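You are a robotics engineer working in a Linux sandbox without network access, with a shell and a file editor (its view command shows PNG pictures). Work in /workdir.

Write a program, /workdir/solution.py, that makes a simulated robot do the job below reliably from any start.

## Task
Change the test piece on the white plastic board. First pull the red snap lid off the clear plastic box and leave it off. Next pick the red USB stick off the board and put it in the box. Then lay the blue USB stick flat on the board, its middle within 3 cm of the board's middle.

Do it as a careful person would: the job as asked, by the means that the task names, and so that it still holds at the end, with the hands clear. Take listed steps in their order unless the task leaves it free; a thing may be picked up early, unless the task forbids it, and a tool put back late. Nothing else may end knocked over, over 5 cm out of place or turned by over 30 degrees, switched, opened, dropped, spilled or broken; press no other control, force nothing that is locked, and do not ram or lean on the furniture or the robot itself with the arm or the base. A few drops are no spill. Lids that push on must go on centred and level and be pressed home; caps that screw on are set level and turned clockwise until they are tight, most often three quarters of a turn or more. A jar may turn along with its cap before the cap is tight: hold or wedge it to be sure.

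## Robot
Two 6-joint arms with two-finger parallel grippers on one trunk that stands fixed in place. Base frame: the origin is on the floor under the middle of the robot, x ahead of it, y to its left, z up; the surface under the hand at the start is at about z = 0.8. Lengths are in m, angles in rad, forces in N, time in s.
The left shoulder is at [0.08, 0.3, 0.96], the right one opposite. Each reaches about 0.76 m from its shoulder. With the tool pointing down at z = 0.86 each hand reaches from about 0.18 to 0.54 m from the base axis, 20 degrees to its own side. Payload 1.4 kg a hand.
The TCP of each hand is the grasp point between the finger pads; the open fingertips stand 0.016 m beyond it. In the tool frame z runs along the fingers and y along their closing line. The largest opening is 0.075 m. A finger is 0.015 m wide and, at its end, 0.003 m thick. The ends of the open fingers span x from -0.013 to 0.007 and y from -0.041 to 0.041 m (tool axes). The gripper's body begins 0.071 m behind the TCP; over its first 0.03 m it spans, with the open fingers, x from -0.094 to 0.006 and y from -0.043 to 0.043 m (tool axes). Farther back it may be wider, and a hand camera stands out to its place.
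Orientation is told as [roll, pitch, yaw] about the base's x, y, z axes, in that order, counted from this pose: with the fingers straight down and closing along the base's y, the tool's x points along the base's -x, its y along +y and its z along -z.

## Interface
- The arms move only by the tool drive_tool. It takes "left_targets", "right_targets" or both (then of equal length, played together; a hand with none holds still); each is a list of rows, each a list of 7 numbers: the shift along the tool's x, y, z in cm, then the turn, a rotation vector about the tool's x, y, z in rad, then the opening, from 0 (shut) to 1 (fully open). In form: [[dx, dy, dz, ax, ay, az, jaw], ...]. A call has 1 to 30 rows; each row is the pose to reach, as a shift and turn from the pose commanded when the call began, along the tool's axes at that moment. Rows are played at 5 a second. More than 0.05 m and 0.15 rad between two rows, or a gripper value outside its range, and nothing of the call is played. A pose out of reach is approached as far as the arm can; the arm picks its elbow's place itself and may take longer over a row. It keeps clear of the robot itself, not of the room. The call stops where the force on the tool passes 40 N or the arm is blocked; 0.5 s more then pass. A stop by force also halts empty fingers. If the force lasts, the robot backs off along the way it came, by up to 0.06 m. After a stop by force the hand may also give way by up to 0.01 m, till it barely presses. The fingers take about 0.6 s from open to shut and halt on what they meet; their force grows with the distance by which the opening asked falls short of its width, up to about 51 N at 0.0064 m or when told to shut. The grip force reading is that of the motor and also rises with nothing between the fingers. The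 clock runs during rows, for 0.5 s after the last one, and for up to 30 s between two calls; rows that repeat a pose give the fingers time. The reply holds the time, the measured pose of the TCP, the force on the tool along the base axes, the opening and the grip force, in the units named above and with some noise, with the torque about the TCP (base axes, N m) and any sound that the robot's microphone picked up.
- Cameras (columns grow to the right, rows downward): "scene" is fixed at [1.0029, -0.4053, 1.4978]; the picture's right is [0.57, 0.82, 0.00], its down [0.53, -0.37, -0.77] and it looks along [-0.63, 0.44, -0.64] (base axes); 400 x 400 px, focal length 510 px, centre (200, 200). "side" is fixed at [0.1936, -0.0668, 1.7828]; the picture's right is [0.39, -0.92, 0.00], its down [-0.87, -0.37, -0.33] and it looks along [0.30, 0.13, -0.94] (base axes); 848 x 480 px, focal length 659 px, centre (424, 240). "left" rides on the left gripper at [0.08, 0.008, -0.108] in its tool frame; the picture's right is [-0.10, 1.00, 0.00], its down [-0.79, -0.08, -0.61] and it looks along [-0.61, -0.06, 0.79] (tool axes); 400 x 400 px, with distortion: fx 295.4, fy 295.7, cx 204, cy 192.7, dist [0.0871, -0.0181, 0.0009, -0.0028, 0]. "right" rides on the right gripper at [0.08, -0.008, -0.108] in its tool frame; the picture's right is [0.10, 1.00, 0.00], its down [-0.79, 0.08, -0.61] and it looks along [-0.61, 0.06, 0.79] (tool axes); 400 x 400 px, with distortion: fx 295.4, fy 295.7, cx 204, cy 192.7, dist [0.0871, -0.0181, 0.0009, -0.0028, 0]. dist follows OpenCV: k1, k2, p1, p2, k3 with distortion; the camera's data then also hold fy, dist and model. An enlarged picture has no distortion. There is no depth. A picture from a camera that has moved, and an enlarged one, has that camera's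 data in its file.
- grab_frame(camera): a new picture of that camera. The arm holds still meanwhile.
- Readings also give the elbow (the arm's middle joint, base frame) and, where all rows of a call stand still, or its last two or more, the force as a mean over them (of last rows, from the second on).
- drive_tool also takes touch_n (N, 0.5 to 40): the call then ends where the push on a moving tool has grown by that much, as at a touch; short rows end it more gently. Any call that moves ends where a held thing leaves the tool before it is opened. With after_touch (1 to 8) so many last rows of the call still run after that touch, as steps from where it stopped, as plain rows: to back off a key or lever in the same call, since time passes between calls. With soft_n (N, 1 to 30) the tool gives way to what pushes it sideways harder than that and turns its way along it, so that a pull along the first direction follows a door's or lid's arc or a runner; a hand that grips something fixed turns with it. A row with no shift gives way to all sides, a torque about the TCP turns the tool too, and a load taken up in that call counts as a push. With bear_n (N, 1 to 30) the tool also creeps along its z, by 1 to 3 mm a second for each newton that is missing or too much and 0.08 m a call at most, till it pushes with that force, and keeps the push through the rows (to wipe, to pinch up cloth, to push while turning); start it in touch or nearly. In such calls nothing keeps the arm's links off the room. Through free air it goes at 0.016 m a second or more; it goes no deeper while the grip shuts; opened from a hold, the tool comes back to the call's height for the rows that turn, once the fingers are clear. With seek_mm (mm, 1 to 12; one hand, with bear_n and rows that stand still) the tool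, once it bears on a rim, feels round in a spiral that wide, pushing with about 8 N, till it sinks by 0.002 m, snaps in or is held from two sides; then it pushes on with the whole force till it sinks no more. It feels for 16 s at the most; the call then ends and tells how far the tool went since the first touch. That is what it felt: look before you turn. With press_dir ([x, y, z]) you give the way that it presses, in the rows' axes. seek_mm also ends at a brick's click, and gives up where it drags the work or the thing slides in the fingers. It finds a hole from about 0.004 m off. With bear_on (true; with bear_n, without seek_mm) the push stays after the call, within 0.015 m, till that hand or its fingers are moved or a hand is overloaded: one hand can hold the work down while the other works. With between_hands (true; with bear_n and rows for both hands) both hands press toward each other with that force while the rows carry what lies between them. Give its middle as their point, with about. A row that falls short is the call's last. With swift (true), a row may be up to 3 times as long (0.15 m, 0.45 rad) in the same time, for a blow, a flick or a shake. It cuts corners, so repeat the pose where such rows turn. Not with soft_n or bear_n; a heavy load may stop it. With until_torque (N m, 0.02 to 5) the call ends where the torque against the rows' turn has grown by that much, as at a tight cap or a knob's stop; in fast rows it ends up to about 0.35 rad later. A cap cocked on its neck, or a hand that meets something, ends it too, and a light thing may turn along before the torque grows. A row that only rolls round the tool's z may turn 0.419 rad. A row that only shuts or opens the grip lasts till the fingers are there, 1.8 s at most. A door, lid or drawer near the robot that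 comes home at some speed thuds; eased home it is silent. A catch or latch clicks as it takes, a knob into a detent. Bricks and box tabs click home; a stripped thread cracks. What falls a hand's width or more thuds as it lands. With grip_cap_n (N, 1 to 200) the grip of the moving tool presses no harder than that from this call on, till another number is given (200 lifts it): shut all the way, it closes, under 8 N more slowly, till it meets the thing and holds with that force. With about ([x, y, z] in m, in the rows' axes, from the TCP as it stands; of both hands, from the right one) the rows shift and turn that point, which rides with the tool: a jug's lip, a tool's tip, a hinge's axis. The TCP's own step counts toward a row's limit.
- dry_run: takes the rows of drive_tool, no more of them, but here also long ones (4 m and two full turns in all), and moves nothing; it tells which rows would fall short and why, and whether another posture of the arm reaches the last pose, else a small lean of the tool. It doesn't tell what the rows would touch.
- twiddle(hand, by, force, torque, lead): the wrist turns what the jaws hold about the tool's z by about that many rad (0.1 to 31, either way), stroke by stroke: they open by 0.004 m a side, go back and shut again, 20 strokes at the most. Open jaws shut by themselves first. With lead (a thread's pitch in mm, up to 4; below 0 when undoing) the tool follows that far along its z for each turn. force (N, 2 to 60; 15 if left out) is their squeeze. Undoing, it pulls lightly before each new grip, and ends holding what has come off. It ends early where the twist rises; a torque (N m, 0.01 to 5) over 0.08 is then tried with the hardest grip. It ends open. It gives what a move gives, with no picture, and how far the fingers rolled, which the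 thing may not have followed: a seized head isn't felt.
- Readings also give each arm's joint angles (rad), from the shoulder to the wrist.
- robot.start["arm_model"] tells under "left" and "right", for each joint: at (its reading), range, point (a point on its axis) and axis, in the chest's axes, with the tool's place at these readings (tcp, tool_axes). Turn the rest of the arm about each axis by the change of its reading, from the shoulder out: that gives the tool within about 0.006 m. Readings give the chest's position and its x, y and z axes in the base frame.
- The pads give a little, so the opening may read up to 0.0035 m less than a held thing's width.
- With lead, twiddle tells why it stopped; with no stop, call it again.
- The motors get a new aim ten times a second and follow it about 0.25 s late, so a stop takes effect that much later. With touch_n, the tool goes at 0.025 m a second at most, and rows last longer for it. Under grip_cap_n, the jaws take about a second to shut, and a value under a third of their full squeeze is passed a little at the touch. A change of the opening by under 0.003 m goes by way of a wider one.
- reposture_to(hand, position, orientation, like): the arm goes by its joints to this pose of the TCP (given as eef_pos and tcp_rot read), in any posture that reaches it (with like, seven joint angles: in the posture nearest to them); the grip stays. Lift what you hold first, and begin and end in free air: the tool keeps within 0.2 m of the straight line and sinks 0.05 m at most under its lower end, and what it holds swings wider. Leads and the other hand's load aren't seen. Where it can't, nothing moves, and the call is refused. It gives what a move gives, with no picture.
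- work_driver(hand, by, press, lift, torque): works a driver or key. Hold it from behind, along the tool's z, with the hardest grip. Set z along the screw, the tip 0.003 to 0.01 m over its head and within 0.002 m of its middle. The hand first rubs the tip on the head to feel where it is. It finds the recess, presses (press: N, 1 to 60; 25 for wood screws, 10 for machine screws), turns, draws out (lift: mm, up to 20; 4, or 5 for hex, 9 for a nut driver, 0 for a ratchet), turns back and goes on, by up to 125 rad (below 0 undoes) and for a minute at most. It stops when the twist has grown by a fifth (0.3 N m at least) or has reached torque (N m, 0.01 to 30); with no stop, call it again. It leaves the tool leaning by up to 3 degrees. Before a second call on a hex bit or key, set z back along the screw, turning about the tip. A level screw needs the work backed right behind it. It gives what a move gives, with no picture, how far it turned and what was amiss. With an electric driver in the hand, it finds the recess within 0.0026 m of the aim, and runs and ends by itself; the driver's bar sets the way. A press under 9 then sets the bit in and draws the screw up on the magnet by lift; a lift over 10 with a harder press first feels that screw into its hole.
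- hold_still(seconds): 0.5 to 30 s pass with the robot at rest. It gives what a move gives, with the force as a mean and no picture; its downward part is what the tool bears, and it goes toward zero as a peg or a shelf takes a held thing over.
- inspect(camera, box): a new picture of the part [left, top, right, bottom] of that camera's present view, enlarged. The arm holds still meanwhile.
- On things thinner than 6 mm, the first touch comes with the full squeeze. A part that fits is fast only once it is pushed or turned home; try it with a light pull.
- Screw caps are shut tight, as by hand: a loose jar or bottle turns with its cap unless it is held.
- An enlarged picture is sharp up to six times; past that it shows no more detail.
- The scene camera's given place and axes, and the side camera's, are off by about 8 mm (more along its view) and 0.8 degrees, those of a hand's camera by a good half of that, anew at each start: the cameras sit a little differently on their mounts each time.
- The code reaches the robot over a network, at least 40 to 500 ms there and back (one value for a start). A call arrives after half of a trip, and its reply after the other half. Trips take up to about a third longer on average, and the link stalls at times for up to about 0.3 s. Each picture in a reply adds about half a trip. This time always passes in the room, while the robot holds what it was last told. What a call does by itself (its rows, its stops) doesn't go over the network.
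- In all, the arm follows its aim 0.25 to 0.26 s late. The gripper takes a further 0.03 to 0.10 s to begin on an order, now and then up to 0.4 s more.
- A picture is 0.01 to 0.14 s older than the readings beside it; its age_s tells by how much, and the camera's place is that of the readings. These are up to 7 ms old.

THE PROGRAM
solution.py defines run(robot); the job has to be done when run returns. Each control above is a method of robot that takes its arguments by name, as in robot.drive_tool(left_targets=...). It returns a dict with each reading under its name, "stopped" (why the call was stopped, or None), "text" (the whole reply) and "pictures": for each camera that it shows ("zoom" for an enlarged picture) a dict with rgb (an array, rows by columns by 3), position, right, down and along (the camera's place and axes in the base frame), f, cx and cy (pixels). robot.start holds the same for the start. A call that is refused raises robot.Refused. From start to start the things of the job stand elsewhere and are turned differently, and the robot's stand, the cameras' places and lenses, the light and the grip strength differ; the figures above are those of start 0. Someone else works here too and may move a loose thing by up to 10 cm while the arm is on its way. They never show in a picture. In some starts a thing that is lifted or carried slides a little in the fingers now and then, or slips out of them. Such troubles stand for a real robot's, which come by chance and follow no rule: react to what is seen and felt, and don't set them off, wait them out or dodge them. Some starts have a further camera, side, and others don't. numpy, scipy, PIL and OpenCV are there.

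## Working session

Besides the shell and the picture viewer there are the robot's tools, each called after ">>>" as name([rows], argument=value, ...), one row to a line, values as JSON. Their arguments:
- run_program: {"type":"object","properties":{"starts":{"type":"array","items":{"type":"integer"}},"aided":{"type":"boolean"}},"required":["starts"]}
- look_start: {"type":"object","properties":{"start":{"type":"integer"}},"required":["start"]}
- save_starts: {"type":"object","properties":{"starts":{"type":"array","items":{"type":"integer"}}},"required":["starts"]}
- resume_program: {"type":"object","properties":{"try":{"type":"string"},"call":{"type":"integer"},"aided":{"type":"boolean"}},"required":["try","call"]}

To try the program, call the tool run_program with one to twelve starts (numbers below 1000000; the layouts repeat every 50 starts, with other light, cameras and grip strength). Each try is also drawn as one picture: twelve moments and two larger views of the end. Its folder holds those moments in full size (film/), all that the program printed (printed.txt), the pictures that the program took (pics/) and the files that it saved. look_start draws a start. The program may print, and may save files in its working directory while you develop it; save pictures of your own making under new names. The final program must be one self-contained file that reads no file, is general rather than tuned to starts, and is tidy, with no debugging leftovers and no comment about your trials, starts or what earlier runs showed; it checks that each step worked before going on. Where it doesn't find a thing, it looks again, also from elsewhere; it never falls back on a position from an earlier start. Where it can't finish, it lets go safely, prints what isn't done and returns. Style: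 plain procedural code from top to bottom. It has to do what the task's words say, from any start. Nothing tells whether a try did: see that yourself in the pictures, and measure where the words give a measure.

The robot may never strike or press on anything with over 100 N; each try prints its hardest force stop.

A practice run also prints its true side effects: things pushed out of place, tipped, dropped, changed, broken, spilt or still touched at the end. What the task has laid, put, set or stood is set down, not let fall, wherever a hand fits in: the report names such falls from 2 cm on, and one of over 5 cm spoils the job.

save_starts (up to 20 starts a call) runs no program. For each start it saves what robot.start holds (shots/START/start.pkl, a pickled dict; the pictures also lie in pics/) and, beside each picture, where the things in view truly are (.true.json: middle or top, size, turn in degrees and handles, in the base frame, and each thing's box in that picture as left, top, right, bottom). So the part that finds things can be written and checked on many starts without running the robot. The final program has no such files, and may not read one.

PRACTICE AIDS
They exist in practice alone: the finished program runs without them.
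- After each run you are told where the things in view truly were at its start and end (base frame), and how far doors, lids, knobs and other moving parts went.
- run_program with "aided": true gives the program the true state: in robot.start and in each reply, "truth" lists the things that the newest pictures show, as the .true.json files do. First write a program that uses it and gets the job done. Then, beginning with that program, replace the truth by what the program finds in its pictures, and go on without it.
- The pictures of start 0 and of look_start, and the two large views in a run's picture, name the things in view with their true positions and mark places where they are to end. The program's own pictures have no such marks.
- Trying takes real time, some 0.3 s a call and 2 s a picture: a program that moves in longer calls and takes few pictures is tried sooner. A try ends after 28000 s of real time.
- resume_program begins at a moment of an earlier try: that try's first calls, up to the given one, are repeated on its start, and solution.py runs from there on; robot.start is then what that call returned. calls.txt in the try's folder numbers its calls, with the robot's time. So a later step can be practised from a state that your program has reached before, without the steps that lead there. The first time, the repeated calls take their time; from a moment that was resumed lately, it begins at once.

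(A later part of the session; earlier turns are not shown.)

```bash
cd /workdir && cat src/b_vision.py
```

```text
# ---------------------------------------------------------------- pictures

def project(picture, points):
    """Pixels of points given in the base frame."""
    points = np.asarray(points) - picture["position"]
    depth = np.maximum(points @ picture["along"], 0.01)
    x, y = points @ picture["right"] / depth, points @ picture["down"] / depth
    if picture.get("dist") is not None:
        k1, k2, p1, p2 = picture["dist"][:4]
        r2 = np.minimum(x * x + y * y, 2.0)
        k = 1 + k1 * r2 + k2 * r2 * r2
        x, y = x * k + 2 * p1 * x * y + p2 * (r2 + 2 * x * x), y * k + p1 * (r2 + 2 * y * y) + 2 * p2 * x * y
    return np.stack([picture["cx"] + picture["f"] * x, picture["cy"] + picture.get("fy", picture["f"]) * y], -1)


def sample(image, pixels):
    """Values of an image at pixels of any array shape."""
    flat = np.clip(pixels, -9999, 9999).astype(np.float32).reshape(-1, pixels.shape[-2], 2)
    values = cv2.remap(image, flat, None, cv2.INTER_LINEAR, borderMode=cv2.BORDER_REPLICATE)
    return values.reshape(pixels.shape[:-1] + image.shape[2:])


def in_view(picture, pixels):
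    """Which pixels lie in the picture and aren't hidden by the camera's own gripper."""
    return sample(picture["clear"], pixels[None])[0] > 0.99


def prepare(picture, hand_pose=None, opening=OPENING, mount=(0, 0, 0)):
    """Add the channels used below to a picture, and mask the gripper of a hand's camera."""
    picture = dict(picture)
    rgb = cv2.GaussianBlur(picture["rgb"].astype(np.float32), (0, 0), 0.7) + 6
    clear = np.zeros(rgb.shape[:2], np.float32)
    clear[2:-2, 2:-2] = 1
    if hand_pose is not None:
        picture["position"] = picture["position"] + hand_pose[:3, :3] @ mount
        parts = [[(x, y, z) for x in (-0.1, 0.008) for y in (-0.055, 0.055) for z in (-0.061, -0.09)]]
        for side in (-1, 1):
            parts.append([(x, side * (opening / 2 + y), z)
                          for far, thick, z in ((-0.008, 0.004, 0.017), (-0.1, 0.023, -0.045), (-0.1, 0.023, -0.07))
                          for x in (far, 0.006) for y in (0, thick)])
        for part in parts:
            hull = cv2.convexHull(np.round(project(picture, apply(hand_pose, part))).astype(np.int32))
            cv2.fillConvexPoly(clear, hull, 0)
    brightness = rgb.mean(2)
    seen = (clear > 0) & (rgb.max(2) < 258) & (rgb.min(2) > 0.6 * rgb.max(2))
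    white = np.ones(3)
    if seen.sum() > 500:
        white = np.median(rgb[seen & (brightness >= np.percentile(brightness[seen], 65))], axis=0)
    red, green, blue = np.moveaxis(np.log(rgb / white.astype(np.float32)), 2, 0)
    picture.update(clear=clear, light=(red + green + blue) / 3, hue=green - blue,
                   red=red - np.maximum(green, blue), blue=blue - np.maximum(red, green))
    return picture


# ---------------------------------------------------------------- fitting outlines

def changed(T, points, changes):
    """Points of the frame T after each of several small shifts and turns (rows of 6) of it."""
    turns = Rotation.from_rotvec(changes[:, 3:]).as_matrix()
    return apply(T, points @ turns.transpose(0, 2, 1) + changes[:, None, :3])


def edge_normals(picture, T, points, tangents):
    """Pixels of outline points and the outline's normals there, pointing outward."""
    pixels = project(picture, apply(T, points))
    along = project(picture, apply(T, points + 0.001 * tangents)) - pixels
    along /= np.linalg.norm(along, axis=1, keepdims=True) + 1e-9
    return pixels, np.column_stack([-along[:, 1], along[:, 0]])


def share_in_view(picture, T, outline):
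    points = outline(apply(inv(T), picture["position"]))[0]
    return float(in_view(picture, project(picture, apply(T, points))).mean())


def fit(picture, image, outline, guess, spread, contrast, search=True):
    """Fit a thing's outline to the edges where `image` falls by about `contrast` or more.

    outline(eye) gives points and tangents in the thing's frame, counter-clockwise as seen
    from the eye. `spread` is the doubt about the guess: three shifts (m) and three turns
    (rad) in the thing's frame. Returns the frame and the share of the visible outline that
    lies on an edge.
    """
    spread = np.maximum(spread, 1e-6)
    eye = apply(inv(guess), picture["position"])
    points, tangents = outline(eye)
    change = np.zeros(6)

    def placed(change):
        T = frame(change[:3])
        T[:3, :3] = turn_matrix(change[3:])
        return guess @ T

    if search:
        random = np.random.default_rng(0)
        scatter = np.diag(spread ** 2)
        for _ in range(9):
            tries = random.multivariate_normal(change, scatter, 700, method="cholesky")
            pixels, normals = edge_normals(picture, placed(change), points, tangents)
            shown = in_view(picture, pixels)
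            if shown.sum() < 8:
                return guess, 0.0
            moved = project(picture, changed(guess, points[shown], tries))
            width = np.clip(0.5 * np.median(np.abs(((moved - pixels[shown]) * normals[shown]).sum(2))), 1.5, 7)
            fall = sample(image, moved - width * normals[shown]) - sample(image, moved + width * normals[shown])
            score = (np.tanh(fall / contrast) * sample(picture["clear"], moved)).mean(1)
            best = tries[np.argsort(0.004 * ((tries / spread) ** 2).sum(1) - score)[:35]]
            change = best.mean(0)
            scatter = 0.75 * np.cov(best.T) + 0.25 * scatter
    for reach in (6, 5, 4, 3, 3):
        points, tangents = outline(apply(inv(placed(change)), picture["position"]))
        pixels, normals = edge_normals(picture, placed(change), points, tangents)
        shown = in_view(picture, pixels - 3 * normals) & in_view(picture, pixels + 3 * normals)
        if shown.sum() < 8:
            return guess, 0.0
        points, pixels, normals = points[shown], pixels[shown], normals[shown]
        offsets = np.arange(-reach, reach + 0.1, 0.25)
        across = pixels[:, None] + offsets[:, None] * normals[:, None]
        fall = sample(image, across - 1.5 * normals[:, None]) - sample(image, across + 1.5 * normals[:, None])
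        found, weight = offsets[fall.argmax(1)], np.clip(fall.max(1) / contrast, 0, 1)

        def misses(change):
            moved = project(picture, changed(guess, points, change[None]))[0]
            miss = ((moved - pixels) * normals).sum(1) - found
            return np.r_[weight * np.sign(miss) * np.sqrt(np.log1p(miss ** 2)), 0.7 * change / spread]

        change = least_squares(misses, change, x_scale=spread, max_nfev=12).x
    return placed(change), float(np.mean((np.abs(found) < 1.6) & (weight > 0.5)))


def line(start, end, count):
    points = np.linspace(start, end, count)
    return points, np.tile(np.subtract(end, start) / length(np.subtract(end, start)), (count, 1))


def joined(parts):
    return np.vstack([part[0] for part in parts]), np.vstack([part[1] for part in parts])


def finger_outline(opening):
    """The fingers' ends as the hand's camera sees them, in the tool frame."""
    parts = []
    for side in (-1, 1):
        inner, outer = side * opening / 2, side * (opening / 2 + 0.003)
        edges = [((0.005, inner + side * 0.0006, 0.016), (0.005, outer - side * 0.0006, 0.016), 4),
                 ((0.005, outer + side * 0.0001, 0.0145), (0.005, outer + side * 0.0022, 0.002), 8),
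                 ((-0.012, inner, 0.011), (0.002, inner, 0.016), 8)]
        parts += [line(*((a, b) if side < 0 else (b, a)), count) for a, b, count in edges]
    return joined(parts)


def rounded(half_width, half_length, radius, count=72):
    """Points round a rounded rectangle and the outward directions there."""
    a, b = half_width - radius, half_length - radius
    points, outward = [], []
    for quarter, (x, y) in enumerate(((a, b), (-a, b), (-a, -b), (a, -b))):
        for angle in (quarter + np.linspace(0, 1, 6)) * np.pi / 2:
            outward.append((np.cos(angle), np.sin(angle)))
            points.append(np.add((x, y), np.multiply(radius, outward[-1])))
        run = 2 * (b if quarter % 2 else a)
        steps = max(2, round(count * run / (4 * (half_width + half_length))))
        for share in np.arange(1, steps) / steps:
            outward.append(outward[-1])
            points.append(points[-1] + np.array([-outward[-1][1], outward[-1][0]]) * run / steps)
    return np.array(points), np.array(outward)


def silhouette(points, outward, profile, eye):
    """Outline of a body with this (outset, height) profile along its edge, as seen from the eye."""
    outset, height = np.array(profile).T
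    away = ((eye[:2] - points) * outward).sum(1)
    best = ((outset - away[:, None]) / np.maximum(np.abs(eye[2] - height), 1e-4)).argmax(1)
    turn = 1 if eye[2] > height.mean() else -1
    return (np.column_stack([points + outset[best, None] * outward, height[best]]),
            turn * np.column_stack([-outward[:, 1], outward[:, 0], np.zeros(len(points))]))


def lid_outline(eye):
    """The lid's outline in the frame of the box: origin under its middle, y along it."""
    points, outward = rounded(0.049, 0.085, 0.029)
    skirt = np.abs(points[:, 0]) > 0.029
    parts = [silhouette(points[skirt], outward[skirt], [(0, 0.051), (0, 0.0655), (-0.0024, 0.068)], eye)]
    for end in (-1, 1):
        tab = np.linspace((-0.022, end * 0.085), (0.022, end * 0.085), 8)
        profile = [(0.0007, 0.041), (0.0007, 0.0655), (-0.0024, 0.068)]
        parts.append(silhouette(tab, np.tile((0.0, end), (8, 1)), profile, eye))
    return joined(parts)


def underside_outline(eye):
    """What shows red from under the box's +y end: the near skirt, and the lid in the box's mouth."""
    points, tangents = lid_outline(eye)
    near = points[:, 1] > 0.03
    mouth, outward = rounded(0.0395, 0.0754, 0.021)
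    far = mouth[:, 1] < 0.02
    return joined([(points[near], tangents[near]), silhouette(mouth[far], outward[far], [(0, 0.058)], eye),
                   line((0.022, 0.0846, 0.041), (-0.022, 0.0846, 0.041), 8)])


def stick_outline(eye):
    """The coloured body of a USB stick; its frame lies under the body's middle, y along it."""
    return silhouette(*rounded(0.0097, 0.0215, 0.005, 36), [(0, 0.002), (0, 0.007)], eye)


def open_box_outline(eye):
    return silhouette(*rounded(0.045, 0.081, 0.026), [(0, 0.060), (-0.009, 0.0)], eye)


# ---------------------------------------------------------------- finding things

def top_view(picture, place, half, cell):
    """Pixels of a level square grid about the frame `place`; rows run along its y, columns along its x."""
    ticks = np.arange(-half, half + cell / 2, cell)
    x, y = np.meshgrid(ticks, ticks)
    return project(picture, apply(place, np.dstack([x, y, 0 * x])))


def patches(picture, colour, z, cell, core, least):
    """Patches of a colour, seen as if they lay at height z: (frame with y along it, width, length)."""
    place, half = frame((0.42, -0.04, z)), 0.6
    mask = (picture[colour] > least) & (picture["clear"] > 0) & (picture["light"] > -2.0)
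    if colour == "red":
        mask &= picture["hue"] < 0.25 + 0.15 * picture["red"]
    mask = (sample(mask.astype(np.float32), top_view(picture, place, half, cell)) > 0.5).astype(np.uint8)
    mask[:, :int((0.12 - place[0, 3] + half) / cell)] = 0
    disc = cv2.getStructuringElement(cv2.MORPH_ELLIPSE, (int(core / cell) | 1,) * 2)
    count, labels, boxes, _ = cv2.connectedComponentsWithStats(cv2.dilate(mask, disc))
    found = []
    for label, (left, top, across, down, _) in enumerate(boxes[1:], 1):
        part = np.s_[top:top + down, left:left + across]
        points = cv2.findNonZero(mask[part] * (labels[part] == label))
        (u, v), (width, long), angle = cv2.minAreaRect(points)
        if width > long:
            width, long, angle = long, width, angle + 90
        if len(points) > 0.2 * width * long:
            spot = apply(place, ((left + u) * cell - half, (top + v) * cell - half, 0))
            found.append((frame(spot, yaw=(angle + 90) % 180 - 90), width * cell, long * cell))
    return found


def doubt(picture, shift, turn):
    """Spread for a fit: a hand's camera also sees the table at a slightly wrong height and tilt."""
    return [shift, shift, 0.007, 0.05, 0.05, turn] if picture.get("dist") is not None else [shift, shift, 0, 0, 0, turn]


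def find_lids(picture):
    """(quality, box frame) for each closed box in a picture."""
    found = []
    for place, width, long in patches(picture, "red", TABLE + 0.06, 0.002, 0.004, 0.3):
        if 0.05 < width < 0.15 and 0.08 < long < 0.24:
            whole = long > 0.15
            for yaw in (0,) if whole else (0, 90):
                guess = at_height(place, TABLE) @ frame(yaw=yaw)
                T, quality = fit(picture, picture["red"], lid_outline, guess,
                                 doubt(picture, 0.008 if whole else 0.02, 0.12 if whole else 0.25), 0.25)
                quality *= min(1.0, share_in_view(picture, T, lid_outline) / 0.4)
                found.append((quality, T if abs(heading(T)) <= 90 else T @ frame(yaw=180)))
    return found


def find_sticks(picture, colour, base):
    """(quality, frame) for each USB stick of that colour lying at height `base`.

    The frame's y points to the plug, which is the end that the label lies nearer to.
    """
    found = []
    for least in (0.35, 0.15):
        for place, width, long in patches(picture, colour, base + 0.005, 0.001, 0.014, least):
            if not (0.011 < width < 0.042 and 0.022 < long < 0.068) or place[0, 3] > 0.8:
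                continue
            if any(quality > 0.8 and length(T[:2, 3] - place[:2, 3]) < 0.03 for quality, T in found):
                continue
            size = int(0.016 * picture["f"] / length(place[:3, 3] - picture["position"])) | 1
            filled = cv2.morphologyEx(1 - np.exp(-picture[colour]), cv2.MORPH_CLOSE,
                                      cv2.getStructuringElement(cv2.MORPH_ELLIPSE, (size, size)))
            spread = np.multiply(doubt(picture, 0.004, 0.2), [1, 1.5, 1, 0.3, 0.3, 1])
            T, quality = fit(picture, filled, stick_outline, at_height(place, base), spread, 0.12)
            ends = [top_view(picture, T @ frame((0, end * 0.016, 0.008)), 0.004, 0.001) for end in (1, -1)]
            depth = [sample(picture[colour], end).mean() for end in ends]
            orange = sample(picture["hue"], ends[np.argmax(depth)]).mean() > 0.4 * max(depth)
            if max(depth) > (0.6 if colour == "red" else 0.22) and not orange:
                quality *= min(1.0, share_in_view(picture, T, stick_outline) / 0.8)
                found.append((quality, T if depth[0] < depth[1] else T @ frame(yaw=180)))
    return found


def find_open_box(picture, near, reach, turn):
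    """[(quality, frame)] of the clear box within `reach` (m) and `turn` (degrees) of the frame `near`.

    It shows a little darker than the table; coloured and black things are left out.
    """
    plain = (picture["red"] < 0.25) & (picture["blue"] < 0.3) & (picture["light"] > -1.0)
    picture = dict(picture, clear=picture["clear"] * cv2.erode(plain.astype(np.float32), np.ones((5, 5))))
    points, outward = rounded(0.043, 0.079, 0.024, 36)
    top, out = np.insert(points, 2, 0.06, 1), np.insert(outward, 2, 0, 1)
    bottom = top - 0.007 * out - (0, 0, 0.058)
    shifts = np.arange(-reach, reach + 0.001, 0.005)
    grid = np.array([[(x, y, 0)] for x in shifts for y in shifts])
    best = (0.2, None)
    for yaw in np.arange(-turn, turn + 1, 5):
        guess = near @ frame(yaw=yaw)
        eye = apply(inv(guess), picture["position"]) - grid
        facing = ((eye - top) * out).sum(2) > 0.12 * (eye - top)[:, :, 2]
        edge = np.where(facing[:, :, None], bottom, top) + grid
        inner, outer = (project(picture, apply(guess, edge + step * out)) for step in (-0.004, 0.006))
        shown = sample(picture["clear"], inner) * sample(picture["clear"], outer)
        rise = np.tanh((sample(picture["light"], outer) - sample(picture["light"], inner)) / 0.08)
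        score = (shown * (rise - 0.2)).sum(1) / (shown.sum(1) + 0.3 * len(points))
        if score.max() > best[0]:
            best = (score.max(), guess @ frame(grid[score.argmax(), 0]))
    if best[1] is None:
        return []
    T = fit(picture, -picture["light"], open_box_outline, best[1], doubt(picture, 0.005, 0.06), 0.06)[0]
    return [(float(best[0] / 0.55), T)]


def find_board(picture, near):
    """[(quality, frame)] of the board, whose middle lies within 0.2 m of the frame `near`.

    It is white on white, so every place and turn is scored by the faint steps in brightness
    along its four edges, and by the black-framed plate in one of its corners.
    """
    cell, side, corner, reach = 0.002, 82, 68, 100

    def window(image, dx, dy):
        x, y = len(image) // 2 + dx, len(image) // 2 + dy
        return image[y - reach:y + reach + 1, x - reach:x + reach + 1]

    def along(image, axis, count):
        return cv2.blur(image.astype(np.float32), (1, count) if axis else (count, 1))

    best = (-np.inf, None)
    for yaw in np.arange(-45, 45, 1.25):
        place = frame((*near[:2, 3], BOARD_TOP), yaw=yaw)
        pixels = top_view(picture, place, 0.4, cell)
        light = sample(picture["light"], pixels)
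        shown = cv2.erode(sample(picture["clear"], pixels), np.ones((5, 5))) > 0.99
        support, bars = [0, 0], []
        for axis in (0, 1):
            smooth = along(light, axis, 9)
            at = {k: np.roll(smooth, -k, axis) for k in (-12, -4, -1, 1, 4, 12)}
            for end in (-1, 1):
                fall = at[-end] - at[end] - 0.25 * np.maximum(at[-4 * end] - at[4 * end], 0)
                step = np.tanh(fall / 0.012) * shown * (at[-4 * end] > -0.7)
                step *= np.where(step < 0, 0.5, np.where(at[12 * end] > -0.8, 1.0, 0.35))
                support[axis] += window(along(step, axis, 2 * side), end * side * axis, end * side * (1 - axis))
                dark = np.minimum((np.roll(light, 3 * end, axis) - light) / 0.4, 1) * shown
                bars.append(np.roll(along(dark, axis, 21), -12 * end, axis))
        plate = cv2.dilate(np.maximum(np.min(bars, 0), 0), np.ones((5, 5)))
        plate = np.max([window(plate, dx, dy) for dx in (-corner, corner) for dy in (-corner, corner)], 0)
        score = support[0] + support[1] + plate
        row, column = np.unravel_index(score.argmax(), score.shape)
        if score[row, column] > best[0]:
            quality = float(min(support[0][row, column], support[1][row, column]) + 0.5 * plate[row, column])
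            best = (score[row, column], (quality, place @ frame(((column - reach) * cell, (row - reach) * cell, 0))))
    return [best[1]]
```

```bash
cd /workdir && sed -n 1,420p src/c_task.py
```

```text
# ---------------------------------------------------------------- poses

# Grips, in the frame of the box. RIM pinches the lid's raised rim and WALL the open box's wall,
# both with the right hand; UNDERSIDE takes the narrow foot of the box with the left.
RIM = tool((-0.043, 0.03, 0.082), yaw=90)
WALL = frame((-0.040, 0.0, 0.060), pitch=-4) @ tool((0, 0, 0), yaw=90)
UNDERSIDE = tool((0, 0.030, 0.005), -125, -90) @ frame((0.007, 0, -0.016))
# Where the box is held, tilted, while the lid is pulled off.
BETWEEN_HANDS = frame((0.38, -0.05, 0.99), roll=50) @ frame(-RIM[:3, 3])
PARK = {hand: tool((0.27, 0.55 * SIDE[hand], 0.99), -5) for hand in HANDS}
LOOKOUTS = [(hand, tool((x, y * SIDE[hand], 1.03), pitch, yaw * SIDE[hand]))
            for x, y, pitch, yaw in ((0.30, 0.18, 0, -10), (0.40, 0.36, 10, -80), (0.36, 0.38, 0, 10), (0.42, 0.14, -15, -20))
            for hand in HANDS]


def leaned(hand, goal, axis=None, pivot=None):
    """The pose, leaned outward about a point as far as the arm needs to reach it."""
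    pivot = goal[:3, 3] if pivot is None else pivot
    if axis is None:
        out = pivot[:2] - (0.06, 0.3 * SIDE[hand])
        axis = np.array([out[1], -out[0], 0]) / length(out)
    for angle in np.radians(np.arange(0, 46, 3)):
        lean = np.eye(4)
        lean[:3, :3] = turn_matrix(angle * axis)
        T = frame(pivot) @ lean @ frame(-pivot) @ goal
        if solve(hand, T)[1] > 0.04:
            return T
    return goal


def level(T, z=TABLE):
    return frame((*T[:2, 3], z), yaw=heading(T))


def apart(A, B):
    return length(A[:2, 3] - B[:2, 3])


def holds(hand):
    return state["jaw"][hand] == 0 and gap(hand) > 0.003


def rise(hand, z=0.94):
    """Go straight up out of the clutter, then on to height z."""
    if pose(hand)[2, 3] < 0.885:
        move(hand, leaned(hand, at_height(pose(hand), 0.895)), 0.012)
    if pose(hand)[2, 3] < z - 0.01:
        move(hand, leaned(hand, at_height(pose(hand), z)))


def park(hand):
    if length(pose(hand)[:3, 3] - PARK[hand][:3, 3]) > 0.04:
        rise(hand)
        travel(hand, PARK[hand])


def set_down(hand, goal, opening):
    """Lower what the hand holds till it stands, let go and rise; tells whether it was held to the end."""
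    settle(hand, raised(goal, 0.03))
    if holds(hand):
        lower(hand, goal, 0.008, 0.03)
    held = holds(hand)
    set_jaw(hand, opening)
    move(hand, raised(pose(hand), 0.035), 0.012)
    rise(hand)
    return held


def best(hand, options):
    """(score, pose) of the best of these (cost, pose) options that the hand reaches; (-inf, None) if none."""
    top = (-np.inf, None)
    for cost, T in sorted(options, key=lambda option: option[0]):
        if 0.3 - cost <= top[0]:
            break
        spare = min(0.3, slack(hand, [T, raised(T, 0.05)]))
        if spare > 0.05 and spare - cost > top[0]:
            top = (spare - cost, T)
    return top


def outside_box(box, points):
    """Level distance of points from the box's wall at its mouth; below 0 inside."""
    beyond = np.abs(apply(inv(box), points)[..., :2]) - (0.019, 0.055)
    return np.linalg.norm(np.maximum(beyond, 0), axis=-1) + np.minimum(beyond.max(-1), 0) - 0.022


def scrape(goal, opening, box):
    """How far the gripper would cut into the wall of the open box at this pose."""
    points = [(x, side * (opening / 2 + 0.003 + 0.28 * back), 0.016 - back)
              for back in np.arange(0, 0.1, 0.0125) for x in (0.006, -0.007 - back) for side in (-1, 1)]
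    points = apply(goal, points + [(x, y, -0.09) for x in (0.04, 0.07, 0.1) for y in (-0.025, 0.025)])
    points = points[points[:, 2] < box[2, 3] + 0.063]
    distance = outside_box(box, points)
    if outside_box(box, goal[:3, 3]) > 0:
        return max(0.0, 0.008 - distance.min())
    return max(0.0, distance[distance < 0.03].max() + 0.002)


def grasps(stick):
    """Ways to take a stick by the sides of its body."""
    options = []
    for pitch in (-22, -10, -34, -46):
        for yaw in (0, 180):
            T = stick @ tool((0, 0, 0.017), pitch, yaw + 90)
            options.append((abs(pitch + 22) / 100 + 15 * scrape(T, 0.04, state["box"]), T))
    return options


def drops(box):
    """Ways to reach down to the bottom of the box."""
    options = []
    for pitch in (-22, -34):
        for yaw in (0, 12, -12, 25, -25, 45, -45, 70, -70, 90):
            for end in (1, -1):
                for back in (0, 0.02):
                    T = box @ tool((0, -end * back, 0.02), pitch, end * 90 + yaw)
                    options.append((abs(pitch + 22) / 100 + abs(yaw) / 200 + back + 15 * scrape(T, 0.029, box), T))
    return options


def lays(spot):
    """Ways to lay a stick on a spot."""
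    options = []
    for pitch in (-22, -34, -46):
        for yaw in range(-90, 91, 30):
            T = tool(spot[:3, 3] + (0, 0, 0.017), pitch, yaw)
            options.append((abs(pitch + 22) / 100 + 15 * scrape(T, 0.029, state["box"]), T))
    return options


# ---------------------------------------------------------------- looking

def take_in(camera, picture):
    """Prepare a picture. Where a hand's camera really sits is learnt from how it sees the empty fingers."""
    if camera not in HANDS:
        return prepare(picture)
    mounts = state["mounts"][camera]
    if len(mounts) < 5 and not holds(camera):
        plain = prepare(picture)
        T, quality = fit(plain, -plain["light"], lambda eye: finger_outline(gap(camera)), pose(camera),
                         [0.004] * 3 + [0] * 3, 0.4)
        if quality > 0.9:
            mounts.append(-(inv(pose(camera)) @ T)[:3, 3])
    return prepare(picture, pose(camera), gap(camera), np.median(mounts, 0) if mounts else np.zeros(3))


def look(camera):
    return take_in(camera, call("grab_frame", camera=camera)["pictures"][camera])


def survey():
    """Pictures of the fixed cameras, with the arms out of the way."""
    for hand in HANDS:
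        park(hand)
    return [look(camera) for camera in ("side", "scene") if camera in state["robot"].start["pictures"]]


def strongest(found, least):
    quality, thing = max(found, key=lambda hit: hit[0], default=(0.0, None))
    return thing if quality >= least else None


def search(find, pictures):
    """The best hit of `find` in these pictures; while there is no clear one, the hands look from elsewhere."""
    found = [hit for picture in pictures for hit in find(picture)]
    for hand, lookout in LOOKOUTS:
        if strongest(found, 0.7) is not None:
            break
        travel(hand, leaned(hand, lookout))
        found += find(look(hand))
        park(hand)
    return strongest(found, 0.4)


def off_board(place):
    """Distance of a place from the board's edge; below 0 on the board."""
    return np.abs((inv(state["board"]) @ place)[:2, 3]).max() - 0.165


def ground(place):
    return BOARD_TOP if off_board(place) < 0 else TABLE


def sticks(picture, colour):
    """Sticks of a colour, each at the height of what it lies on."""
    found = []
    for base in (TABLE, BOARD_TOP):
        found += [(quality, T) for quality, T in find_sticks(picture, colour, base)
                  if ground(T) == base or abs(off_board(T)) < 0.02]
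    return found


def clutter(pictures, place, half_width, half_length):
    """Share of a patch of the table that isn't seen to be bare, by the picture that shows it best."""
    x, y = np.meshgrid(np.arange(-half_width, half_width, 0.004), np.arange(-half_length, half_length, 0.004))
    shares = []
    for picture in pictures:
        pixels = project(picture, apply(place, np.dstack([x, y, 0 * x])))
        light, red, blue, clear = (sample(picture[channel], pixels) for channel in ("light", "red", "blue", "clear"))
        shares.append(1 - np.mean((clear > 0.99) & (light > -0.55) & (red < 0.2) & (blue < 0.2)))
    return min(shares)


def approach(hand, thing, find, plan, heights):
    """Bring the hand to the last of these heights over its goal at a thing, looking at each height.

    plan(thing) gives the goal. Where the thing is no longer in its place, the hand backs off and
    looks anew. Returns the thing and the goal, or None.
    """
    for _ in range(4):
        goal = plan(thing)
        if goal is None:
            break
        vantage = shifted(goal, thing[:3, 3] - apply(goal, (-0.025, 0, 0.19)))
        travel(hand, leaned(hand, vantage, pivot=thing[:3, 3]))
        thing = strongest([(quality - apart(T, thing), T) for quality, T in find(look(hand), thing)], 0.45)
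        goal = None if thing is None else plan(thing)
        if goal is None:
            break
        if length(turn_vector(goal[:3, :3].T @ vantage[:3, :3])) > 0.6 or apart(goal, vantage) > 0.15:
            continue
        for height in heights:
            settle(hand, leaned(hand, raised(goal, height)))
            seen = strongest([hit for hit in find(look(hand), thing) if apart(hit[1], thing) < 0.03], 0.5)
            if seen is None:
                break
            change = min((T @ inv(thing) for T in (seen, seen @ frame(yaw=180))), key=lambda T: abs(heading(T)))
            if abs(heading(change)) > 20:
                break
            thing, goal = seen, change @ goal
        else:
            settle(hand, leaned(hand, raised(goal, heights[-1])))
            return thing, goal
        rise(hand)
    return None


# ---------------------------------------------------------------- the lid

def reach_over(box, grip):
    """The right hand's pose for a grip on the box's near side, leaned across the box if it stands far off."""
    return raised(leaned("right", raised(box @ grip, 0.025), -box[:3, 1]), -0.025)


def pinches_rim():
    return holds("right") and 0.006 < gap("right") < 0.016


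def grips_underside():
    return holds("left") and gap("left") > 0.066


def lift_closed_box():
    """Pinch the lid's rim and hold the box up, tilted, in front of the left hand."""
    pictures = survey()
    box = search(find_lids, pictures)
    if box is None:
        return
    set_jaw("right", 0.04)
    pictures.append(look("right"))
    reached = approach("right", level(box), lambda picture, near: find_lids(picture),
                       lambda box: reach_over(box, RIM), (0.06, 0.025))
    if reached is None:
        return
    box, goal = reached
    if "home" not in state:
        state.update(home=level(box), box=level(box), table=pictures)
    if lower("right", goal, 0.008, 0.025) < 0.018:
        set_jaw("right", 0)
    if pinches_rim():
        move("right", leaned("right", shifted(pose("right"), (-0.01, 0, 0.05))), 0.012)
    if pinches_rim():
        travel("right", BETWEEN_HANDS @ RIM, 0.018)
        settle("right", BETWEEN_HANDS @ RIM)
    else:
        set_jaw("right", 0.04)


def see_underside(box, shift, turn):
    """Where the held box is according to the left hand's camera; None if it doesn't show."""
    picture = look("left")
    T, quality = fit(picture, picture["red"], underside_outline, box, [shift] * 3 + [turn] * 3, 0.12)
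    return T if quality > 0.7 else None


def grip_underside():
    """Slide the left hand's open fingers along both sides of the box's foot, which they barely span, and shut."""
    box = pose("right") @ inv(RIM)
    set_jaw("left", OPENING)
    travel("left", box @ frame((0, 0.12, 0)) @ UNDERSIDE)
    for step, away in enumerate((0.075, 0.042, 0.042, 0.042, 0.042, 0.042)):
        box = see_underside(box, *((0.012, 0.07) if step == 0 else (0.005, 0.04)))
        if box is None or not pinches_rim():
            return
        goal = box @ frame((0, away, 0)) @ UNDERSIDE
        miss = inv(goal) @ pose("left")
        if abs(miss[1, 3]) < 0.001 and length(miss[:3, 3]) < 0.0025 and length(turn_vector(miss[:3, :3])) < 0.03:
            break
        move("left", goal, 0.012)
    for _ in range(3):
        move("left", box @ UNDERSIDE, 0.006)
        seen = see_underside(box, 0.004, 0.04)
        box = box if seen is None else seen
        if length((inv(box @ UNDERSIDE) @ pose("left"))[:3, 3]) < 0.004:
            break
    set_jaw("left", 0)


def withdraw_left():
    """Open the left hand and draw it out from under the box."""
    box = pose("left") @ inv(UNDERSIDE)
    set_jaw("left", OPENING)
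    if apart(box, BETWEEN_HANDS) < 0.1:
        move("left", box @ frame((0, 0.03, -0.012)) @ UNDERSIDE, 0.008)
        move("left", box @ frame((0, 0.12, -0.015)) @ UNDERSIDE)


def pinch_held_rim():
    """Take the lid's rim anew while the left hand holds the box."""
    box = pose("left") @ state["in left"]
    set_jaw("right", 0.04)
    for height in (0.05, 0.025, 0.0):
        settle("right", box @ frame((0, 0, height)) @ RIM)
        picture = look("right")
        T, quality = fit(picture, picture["red"], lid_outline, box, [0.006] * 3 + [0.05] * 3, 0.25)
        box = T if quality > 0.7 else box
    move("right", box @ frame((0, 0, -0.004)) @ RIM, 0.006)
    set_jaw("right", 0)


def pull_lid():
    """Draw the hands apart; tells whether the lid came off."""
    up = (pose("right") @ inv(RIM))[:3, 2]
    begin = pose("right")[:3, 3] - pose("left")[:3, 3]
    for _ in range(9):
        reply = call("drive_tool", right_targets=rows("right", [shifted(pose("right"), 0.006 * up)]),
                     left_targets=rows("left", [shifted(pose("left"), -0.006 * up)]))
        both = pinches_rim() and grips_underside()
        if "pop" in reply["text"] or both and (pose("right")[:3, 3] - pose("left")[:3, 3] - begin) @ up > 0.045:
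            move("right", shifted(pose("right"), 0.03 * up))
            return True
        if reply["stopped"] or not both:
            break
    return False


def open_box():
    """Get the lid into the right hand and the box into the left."""
    for _ in range(6):
        if not holds("right"):
            if grips_underside():
                pinch_held_rim()
            else:
                lift_closed_box()
        if pinches_rim() and not grips_underside():
            grip_underside()
            state["in left"] = inv(pose("left")) @ pose("right") @ inv(RIM)
        if pinches_rim() and grips_underside() and pull_lid():
            return True
        if not grips_underside():
            withdraw_left()
        elif not pinches_rim():
            set_jaw("right", 0.04)
    return False


def lay_lid_aside():
    """Set the lid down on a bare part of the table, to the right of the box's place."""
    home = state["home"]
    options = []
    for x in np.arange(0.32, 0.53, 0.02):
        for y in np.arange(-0.56, -0.2, 0.02):
            spot = frame((x, y, TABLE), yaw=-20)
            if outside_box(home, spot[:3, 3]) > 0.13:
                cost = 30 * clutter(state["table"], spot, 0.085, 0.12) + length((x - 0.4, y - home[1, 3] + 0.26))
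                options.append((cost, raised(spot, -0.043) @ RIM))
    goal = best("right", options)[1]
    if goal is not None:
        travel("right", leaned("right", at_height(goal, 0.93)), 0.02)
        set_down("right", goal, 0.04)


def pinches_wall():
    return holds("right") and gap("right") < 0.014


def hand_over_box():
    """Pass the open box from the left hand to the right, which takes it by the wall."""
    box = pose("left") @ state["in left"]
    for depth in (0.0, 0.008, 0.016):
        set_jaw("right", 0.05)
        if not grips_underside():
            break
        (move if depth else travel)("right", box @ frame((0, 0, 0.07)) @ WALL)
        settle("right", box @ frame((0, 0, 0.035)) @ WALL)
        move("right", box @ frame((0, 0, -depth)) @ WALL, 0.008)
        set_jaw("right", 0)
        if pinches_wall():
            break
    if pinches_wall() or not grips_underside():
        withdraw_left()
        travel("left", PARK["left"])


def stand_box(grip):
    """Stand the box that the right hand holds in its old place, a little clear of a stick beside it."""
    home = state["home"]
    blue = strongest([hit for picture in state["table"] for hit in sticks(picture, "blue")], 0.5)
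    room = 0.025 if blue is None else 0.095 + (inv(home) @ blue)[0, 3]
    home = home @ frame((np.clip(room, -0.02 if home[0, 3] > 0.52 else 0.0, 0.025), 0, 0))
    goal = reach_over(home, grip)
    travel("right", leaned("right", raised(goal, 0.065), -home[:3, 1]), 0.02)
    set_down("right", goal, 0.03)
    state["box"] = home


def boxes(picture):
    """The open box, near where it was last seen or else anywhere round there."""
```

```bash
cd /workdir && sed -n 420,620p src/c_task.py; cat src/z_dev.py; cat tr.sh; cat dl.py; cat ml.py; cat lay.py; cat dv.py
```

```text
    """The open box, near where it was last seen or else anywhere round there."""
    found = find_open_box(picture, state["box"], 0.13, 30)
    return found if strongest(found, 0.8) is not None else find_open_box(picture, state["box"], 0.22, 90)


def take_lid_off():
    if not open_box():
        return False
    if holds("right"):
        lay_lid_aside()
    hand_over_box()
    if pinches_wall():
        stand_box(WALL)
    return not holds("left") and not holds("right") and search(boxes, survey()) is not None


# ---------------------------------------------------------------- the sticks

def pick(hand, colour, stick):
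    """Take a stick and lift it; returns where this hand found it, or None."""
    set_jaw(hand, 0.04)
    reached = approach(hand, level(stick, ground(stick)), lambda picture, near: sticks(picture, colour),
                       lambda stick: best(hand, grasps(stick))[1], (0.07, 0.025))
    if reached is None:
        return None
    stick, goal = reached
    lower(hand, goal, 0.008, 0.03)
    set_jaw(hand, 0)
    if not holds(hand) or gap(hand) > 0.026:
        set_jaw(hand, 0.04)
    rise(hand, 0.91)
    return stick if holds(hand) else None


def lay(hand, spot):
    goal = best(hand, lays(spot))[1]
    if goal is None:
        return False
    travel(hand, leaned(hand, at_height(goal, 0.91)))
    return set_down(hand, goal, 0.029)


def put_in_box(hand):
    reached = approach(hand, state["box"], lambda picture, near: find_open_box(picture, near, 0.12, 30),
                       lambda box: best(hand, drops(box))[1] if holds(hand) else None, (0.075,))
    return reached is not None and set_down(hand, reached[1], 0.029)


def relay_spot(pictures):
    """A bare, flat spot that both hands reach."""
    options = []
    for x in np.arange(0.30, 0.47, 0.02):
        for y in np.arange(-0.14, 0.17, 0.02):
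            spot = frame((x, y, ground(frame((x, y, 0)))))
            tight = max(0, 0.05 - abs(off_board(spot))) + max(0, 0.07 - outside_box(state["box"], spot[:3, 3]))
            options.append((10 * tight + 10 * clutter(pictures, spot, 0.055, 0.045) + length((x - 0.34, y)), spot))
    for _, spot in sorted(options, key=lambda option: option[0]):
        if all(slack(hand, [spot @ tool((0, 0, 0.05), -22)]) > 0.1 for hand in HANDS):
            return spot
    return frame((0.34, 0.0, TABLE))


def carry(colour, stick, goals, deliver, pictures):
    """Take a stick to its goal, or to where the other hand can take it on; tells whether it was set down at the goal."""
    picks = {hand: best(hand, grasps(stick))[0] for hand in HANDS}
    puts = {hand: best(hand, goals)[0] for hand in HANDS}
    hand = max(HANDS, key=lambda hand: min(picks[hand], puts[hand]))
    direct = min(picks[hand], puts[hand]) > min(max(picks.values()), max(puts.values())) - 0.3
    if not direct:
        hand = max(HANDS, key=picks.get)
    taken = pick(hand, colour, stick)
    if taken is None:
        state["missed"].append(stick)
        return False
    if direct and deliver(hand, taken):
        return True
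    if holds(hand):
        spot = relay_spot(pictures)
        travel(hand, leaned(hand, tool((*spot[:2, 3], 0.91), -22)))
        set_down(hand, spot @ tool((0, 0, 0.017), -22), 0.029)
    return False


def search_stick(colour, pictures):
    """Places where the hand found nothing to take count for less."""
    return search(lambda picture: [(quality - 0.15 * sum(apart(T, place) < 0.03 for place in state["missed"]), T)
                                   for quality, T in sticks(picture, colour)], pictures)


def search_pair(colour, find_goal, pictures):
    """A stick and its goal from one picture, so that the camera's own error drops out."""
    def find(picture):
        goals = find_goal(picture)
        return [(min(quality, 1.0) * min(certainty, 1.0) + 0.01 * certainty, (stick, goal))
                for quality, stick in sticks(picture, colour) for certainty, goal in goals]
    return search(find, pictures)


def put_red_in_box():
    state["missed"] = []
    for _ in range(8):
        pictures = survey()
        box, stick = search(boxes, pictures), search_stick("red", pictures)
        if box is None or stick is None:
            continue
        state["box"] = level(box)
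        pair = search_pair("red", boxes, pictures) if outside_box(box, stick[:3, 3]) < 0.05 else None
        if pair is not None and outside_box(pair[1], pair[0][:3, 3]) < 0:
            return True
        carry("red", stick, drops(state["box"]), lambda hand, taken: put_in_box(hand), pictures)
    return False


def boards(picture):
    return find_board(picture, state["board"])


def lay_blue_on_board():
    state["missed"] = []
    laid = False
    for attempt in range(9):
        pictures = survey()
        board, stick = search(boards, pictures), search_stick("blue", pictures)
        if board is None or stick is None:
            continue
        state["board"] = board
        pair = search_pair("blue", boards, pictures) if apart(stick, board) < 0.12 else None
        miss = None
        if pair is not None:
            miss = apply(pair[0], (0, 0.007, 0))[:2] - pair[1][:2, 3]
            if laid and length(miss) < (0.014 if attempt < 5 else 0.022):
                return True

        def deliver(hand, taken):
            if miss is None or apart(taken, stick) > 0.04:
                return lay(hand, board)
            return lay(hand, frame((*(taken[:2, 3] - miss), BOARD_TOP)))

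        laid = carry("blue", stick, lays(board), deliver, pictures)
    return False


# ---------------------------------------------------------------- the job

def find_workplace():
    """Learn the hands' cameras and find the board, which is where the red stick lies."""
    for hand, lookout in LOOKOUTS:
        if not state["mounts"][hand]:
            travel(hand, leaned(hand, lookout))
            look(hand)
            park(hand)
    pictures = survey()
    red = search(lambda picture: find_sticks(picture, "red", BOARD_TOP), pictures)
    state["board"] = None if red is None else search(lambda picture: find_board(picture, red), pictures)
    return state["board"] is not None


def let_go():
    """Set down whatever is still held and clear the hands."""
    if holds("left") and holds("right"):
        withdraw_left()
    for hand in HANDS:
        if holds(hand):
            if hand == "right" and pinches_rim():
                stand_box(RIM)
            else:
                lower(hand, at_height(pose(hand), TABLE + 0.06), 0.05, 0.05)
                set_jaw(hand, gap(hand) + 0.012)
        park(hand)


def run(robot):
    state.clear()
    state.update(robot=robot, now=dict(robot.start), jaw={hand: 1.0 for hand in HANDS},
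                 mounts={hand: [] for hand in HANDS})
    steps = [(find_workplace, "find the board with the red stick"),
             (take_lid_off, "take the lid off the box"),
             (put_red_in_box, "put the red stick in the box"),
             (lay_blue_on_board, "lay the blue stick on the board")]
    try:
        for hand in HANDS:
            take_in(hand, robot.start["pictures"][hand])
        while steps and steps[0][0]():
            steps.pop(0)
    except robot.Refused as refusal:
        print("A move was refused:", refusal)
    let_go()
    print("Not done: " + "; ".join(text for _, text in steps) if steps else "Done.")


# ================================================================ development wrapper
import pickle, sys, traceback, time
np.set_printoptions(precision=3, suppress=True, linewidth=200)
LOG, TRACE, DEPTH = [], open("trace.txt", "w"), [0]
def short(v):
    if isinstance(v, np.ndarray) and v.shape == (4, 4):
        return f"<{v[0,3]:.3f} {v[1,3]:.3f} {v[2,3]:.3f} h{heading(v):.0f} t{np.degrees(np.arccos(min(1,abs(v[2,2])))):.0f}>"
    if isinstance(v, (list, tuple)):
        return "[" + " ".join(short(x) for x in v[:5]) + "]" if len(v) < 12 else "[..]"
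    if isinstance(v, (float, np.floating)): return f"{v:.3f}"
    if isinstance(v, dict): return "pic"
    return "" if callable(v) else str(v)
def note(*a):
    print(f"{state['now']['time']:6.1f} " + " " * DEPTH[0] + " ".join(map(str, a)), file=TRACE, flush=True)
def traced(name, enter):
    f = globals()[name]
    def g(*a, **k):
        if enter: note(">" + name, *map(short, a))
        DEPTH[0] += 1
        try: r = f(*a, **k)
        finally: DEPTH[0] -= 1
        if not enter or r is not None: note(name, *([] if enter else map(short, a)), "=", short(r))
        return r
    globals()[name] = g
for n in "find_workplace take_lid_off put_red_in_box lay_blue_on_board lift_closed_box grip_underside pinch_held_rim pull_lid lay_lid_aside hand_over_box stand_box pick lay put_in_box carry approach set_down let_go withdraw_left".split():
    if n in globals(): traced(n, True)
for n in "lower find_lids find_open_box find_board sticks relay_spot search".split():
    traced(n, False)
_see = see_underside
def see_underside(box, *a):
    T = _see(box, *a)
    D = None if T is None else inv(T) @ pose("left") @ inv(UNDERSIDE)
    note("underside", None if T is None else np.r_[D[:3, 3] * 1000, np.degrees(turn_vector(D[:3, :3]))].round(1), f"q={FIT[0]:.2f}")
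    return T
FIT = [0]; _fit = fit
def fit(*a, **k):
    r = _fit(*a, **k); FIT[0] = r[1]; return r
_call = call; CALLS = [0]; LAST = {}
def call(name, **arguments):
    before = {h: (holds(h), state["jaw"][h]) for h in HANDS} if LAST else None
    r = _call(name, **arguments); CALLS[0] += 1
    stack = [f.name for f in traceback.extract_stack() if f.name in globals() and f.name not in ("call", "look", "run", "g")]
    heard = [l for l in r["text"].split("\n") if l.startswith("heard")]
    if r.get("stopped") or heard: note("!!", CALLS[0], stack[-3:], str(r.get("stopped"))[:110], *heard); print(state["now"]["time"], stack[-2:], str(r.get("stopped"))[:30], *heard)
    for h in HANDS:
        if abs(gap(h) - LAST.get(h, 0.075)) > 0.0015:
            note("gap", h, gap(h), "call", CALLS[0], short(pose(h)), stack[-2:])
            if stack[-1] != "set_jaw" and LAST.get(h, 0) > 0.004 and gap(h) < 0.003: print(state["now"]["time"], "LOST", h, LAST[h], stack[-3:], short(pose(h)))
        LAST[h] = gap(h)
    if name == "grab_frame":
        cam = arguments["camera"]
        LOG.append(dict(tag=f"{len(LOG)}_" + "/".join(stack[-2:]), cam=cam, pic=r["pictures"][cam], now=dict(state["now"]), mounts={h: list(m) for h, m in state["mounts"].items()}))
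        note("pic", len(LOG) - 1, cam, "call", CALLS[0], short(pose(cam)) if cam in HANDS else "",
             *[f"{t['name'][:3]}{t['centre']}{t['yaw']:.0f}".replace(" ", "") for t in r.get("truth", []) if t["name"] in ("lid", "sample box") or t["name"] == "usb stick" and t["centre"][0] < 0.6 and t["centre"][1] > -0.4])
    return r
_run = run
class NoSide:
    def __init__(s, robot):
        s._r = robot; s.start = dict(robot.start); s.start["pictures"] = {k: v for k, v in robot.start["pictures"].items() if k != "side"}
    def __getattr__(s, k): return getattr(s._r, k)
def run(robot):
    try:
        _run(NoSide(robot) if NO_SIDE else robot)
    except Exception:
        print("CRASH", traceback.format_exc())
    print("time", state["now"]["time"], "calls", CALLS[0], "pics", len(LOG), {h: (1000 * np.median(m, 0)).round() for h, m in state["mounts"].items() if m})
    pickle.dump(LOG, open("log.pkl", "wb"))
NO_SIDE = False
#!/bin/bash
# tr.sh rundir from to [grep -v pattern]
awk -v a=${2:-0} -v b=${3:-99999} '$1>=a && $1<=b' runs/$1/trace.txt | grep -v "^ *[0-9.]* *search" | sed 's/  */ /g; s/ sam\[.*//' | grep -vE "${4:-XXXX}" | cut -c1-170
import sys,pickle,re,glob,types; sys.path.insert(0,'/workdir/src')
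import numpy as np,cv2
np.set_printoptions(precision=4,suppress=True,linewidth=170)
def entries(pat,dirs='runs/01[5-9]*'):
    for d in sorted(sum([glob.glob(x) for x in dirs.split()],[])):
        try: L=pickle.load(open(d+'/log.pkl','rb'))
        except FileNotFoundError: continue
        for e in L:
            if re.search(pat,e['tag']+':'+e['cam']): e['run']=d[5:].replace('_start','/'); yield e
def tile(ims,cols,out):
    ims=list(ims)
    while len(ims)%cols: ims.append(ims[0]*0)
    cv2.imwrite(out,np.vstack([np.hstack(ims[i:i+cols]) for i in range(0,len(ims),cols)]))
def label(im,t):
    im=np.ascontiguousarray(im); cv2.putText(im,t,(4,im.shape[0]-6),0,0.45,(0,255,0),1,cv2.LINE_AA); return im
# montage from logs: ml.py out cols size tagregex[:cam] rundirs...
import sys,pickle,re,cv2,numpy as np
out=sys.argv[1]; cols=int(sys.argv[2]); S=int(sys.argv[3]); pat=sys.argv[4]; ims=[]
for d in sys.argv[5:]:
    for e in pickle.load(open(d+'/log.pkl','rb')):
        if not re.search(pat,e['tag']+':'+e['cam']): continue
        im=e['pic']['rgb'][:,:,::-1]; h,w=im.shape[:2]; k=S/max(h,w)
        im=cv2.resize(im,(int(w*k),int(h*k)),interpolation=cv2.INTER_AREA if k<1 else cv2.INTER_CUBIC)
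        c=np.zeros((S,S,3),np.uint8); c[:im.shape[0],:im.shape[1]]=im
        cv2.putText(c,d.split('start')[-1]+' '+e['tag']+':'+e['cam'][0],(5,S-8),0,0.5,(0,255,0),1,cv2.LINE_AA); ims.append(c)
while len(ims)%cols: ims.append(ims[0]*0)
cv2.imwrite(out,np.vstack([np.hstack(ims[i:i+cols]) for i in range(0,len(ims),cols)]))
import json,glob,numpy as np
def layout(i):
    T={}
    for f in sorted(glob.glob(f'/workdir/shots/{i}/pics/*.true.json')):
        for t in json.load(open(f))['things']: T[(t['name'],tuple(t['centre']))]=t
    g=lambda n:[t for t in T.values() if t['name']==n]
    us=g('usb stick')
    return dict(box=g('sample box')[0],board=g('white plastic board')[0],red=[u for u in us if u['centre'][2]>0.81][0],blue=min([u for u in us if u['centre'][2]<0.81],key=lambda u:u['centre'][0]),plate=(g('camera target plate') or [None])[0])
from dl import *
import os
src=''.join(open('/workdir/src/'+f).read() for f in ('a_motion.py','b_vision.py','c_task.py'))
exec(compile(src,'src','exec'))
def hp(e,h=None):
    state['now']=e['now']; return pose(h or e['cam'])
def overlay(pic,T,ol,k=2,crop=None,extra=()):
    im=cv2.resize(pic['rgb'][:,:,::-1],None,fx=k,fy=k,interpolation=cv2.INTER_CUBIC)
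    P,t=ol(apply(inv(T),pic['position'])); uv,n=edge_normals(pic,T,P,t)
    for (u,v),m in zip((uv+0.5)*k-0.5,n):
        cv2.line(im,(int(round(u)),int(round(v))),(int(round(u+4*m[0])),int(round(v+4*m[1]))),(0,255,255),1); cv2.circle(im,(int(round(u)),int(round(v))),1,(0,255,0),-1)
    c=cv2.resize(pic['clear'],None,fx=k,fy=k)>0.5
    ct=cv2.findContours(c.astype(np.uint8),cv2.RETR_LIST,cv2.CHAIN_APPROX_SIMPLE)[0]; cv2.drawContours(im,ct,-1,(255,100,0),1)
    if crop: im=im[int(crop[1]*k):int(crop[3]*k),int(crop[0]*k):int(crop[2]*k)]
    return im
_M={}
def mount(e,h=None):
    h=h or e['cam']; key=(e['run'],h)
    if key not in _M:
        f='/workdir/runs/'+e['run'].replace('/','_start')
        try: _M[key]=np.load(f+f'/mount_{h}.npy')
        except FileNotFoundError:
            A=[]
            for q in entries('^(start|park|overview|red_hi|redR_hi|lid_hi|blue_hi|box_left|lid_left|redput_after).*:'+h,f[9:]):
                H=hp(q); g=gap(h); pic=prepare(q['pic'])
                T,s=fit(pic,-pic['light'],lambda eye:finger_outline(g),H,[.004]*3+[0]*3,0.4)
                if s>0.9: A.append(-(inv(H)@T)[:3,3])
            _M[key]=np.median(A,0); np.save(f+f'/mount_{h}.npy',_M[key])
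    return _M[key]
def prep(e):
    if e['cam'] not in HANDS: return prepare(e['pic'])
    m=mount(e); H=hp(e); return prepare(e['pic'],H,gap(e['cam']),m)
def tru(e,name): return [t for t in e['now']['truth'] if t['name']==name]
def tbox(e):
    t=(tru(e,'sample box') or tru(e,'lid'))[0]; return frame((*t['centre'][:2],0.8),yaw=(t['yaw']+180)%180-90)
BOTTOM = tool((0, 0.025, 0.006), -110, -90) @ frame((0.007, 0, -0.016))
def rel(A,B):
    D=inv(A)@B; return np.r_[D[:3,3]*1000,np.degrees(turn_vector(D[:3,:3]))].round(1)
```

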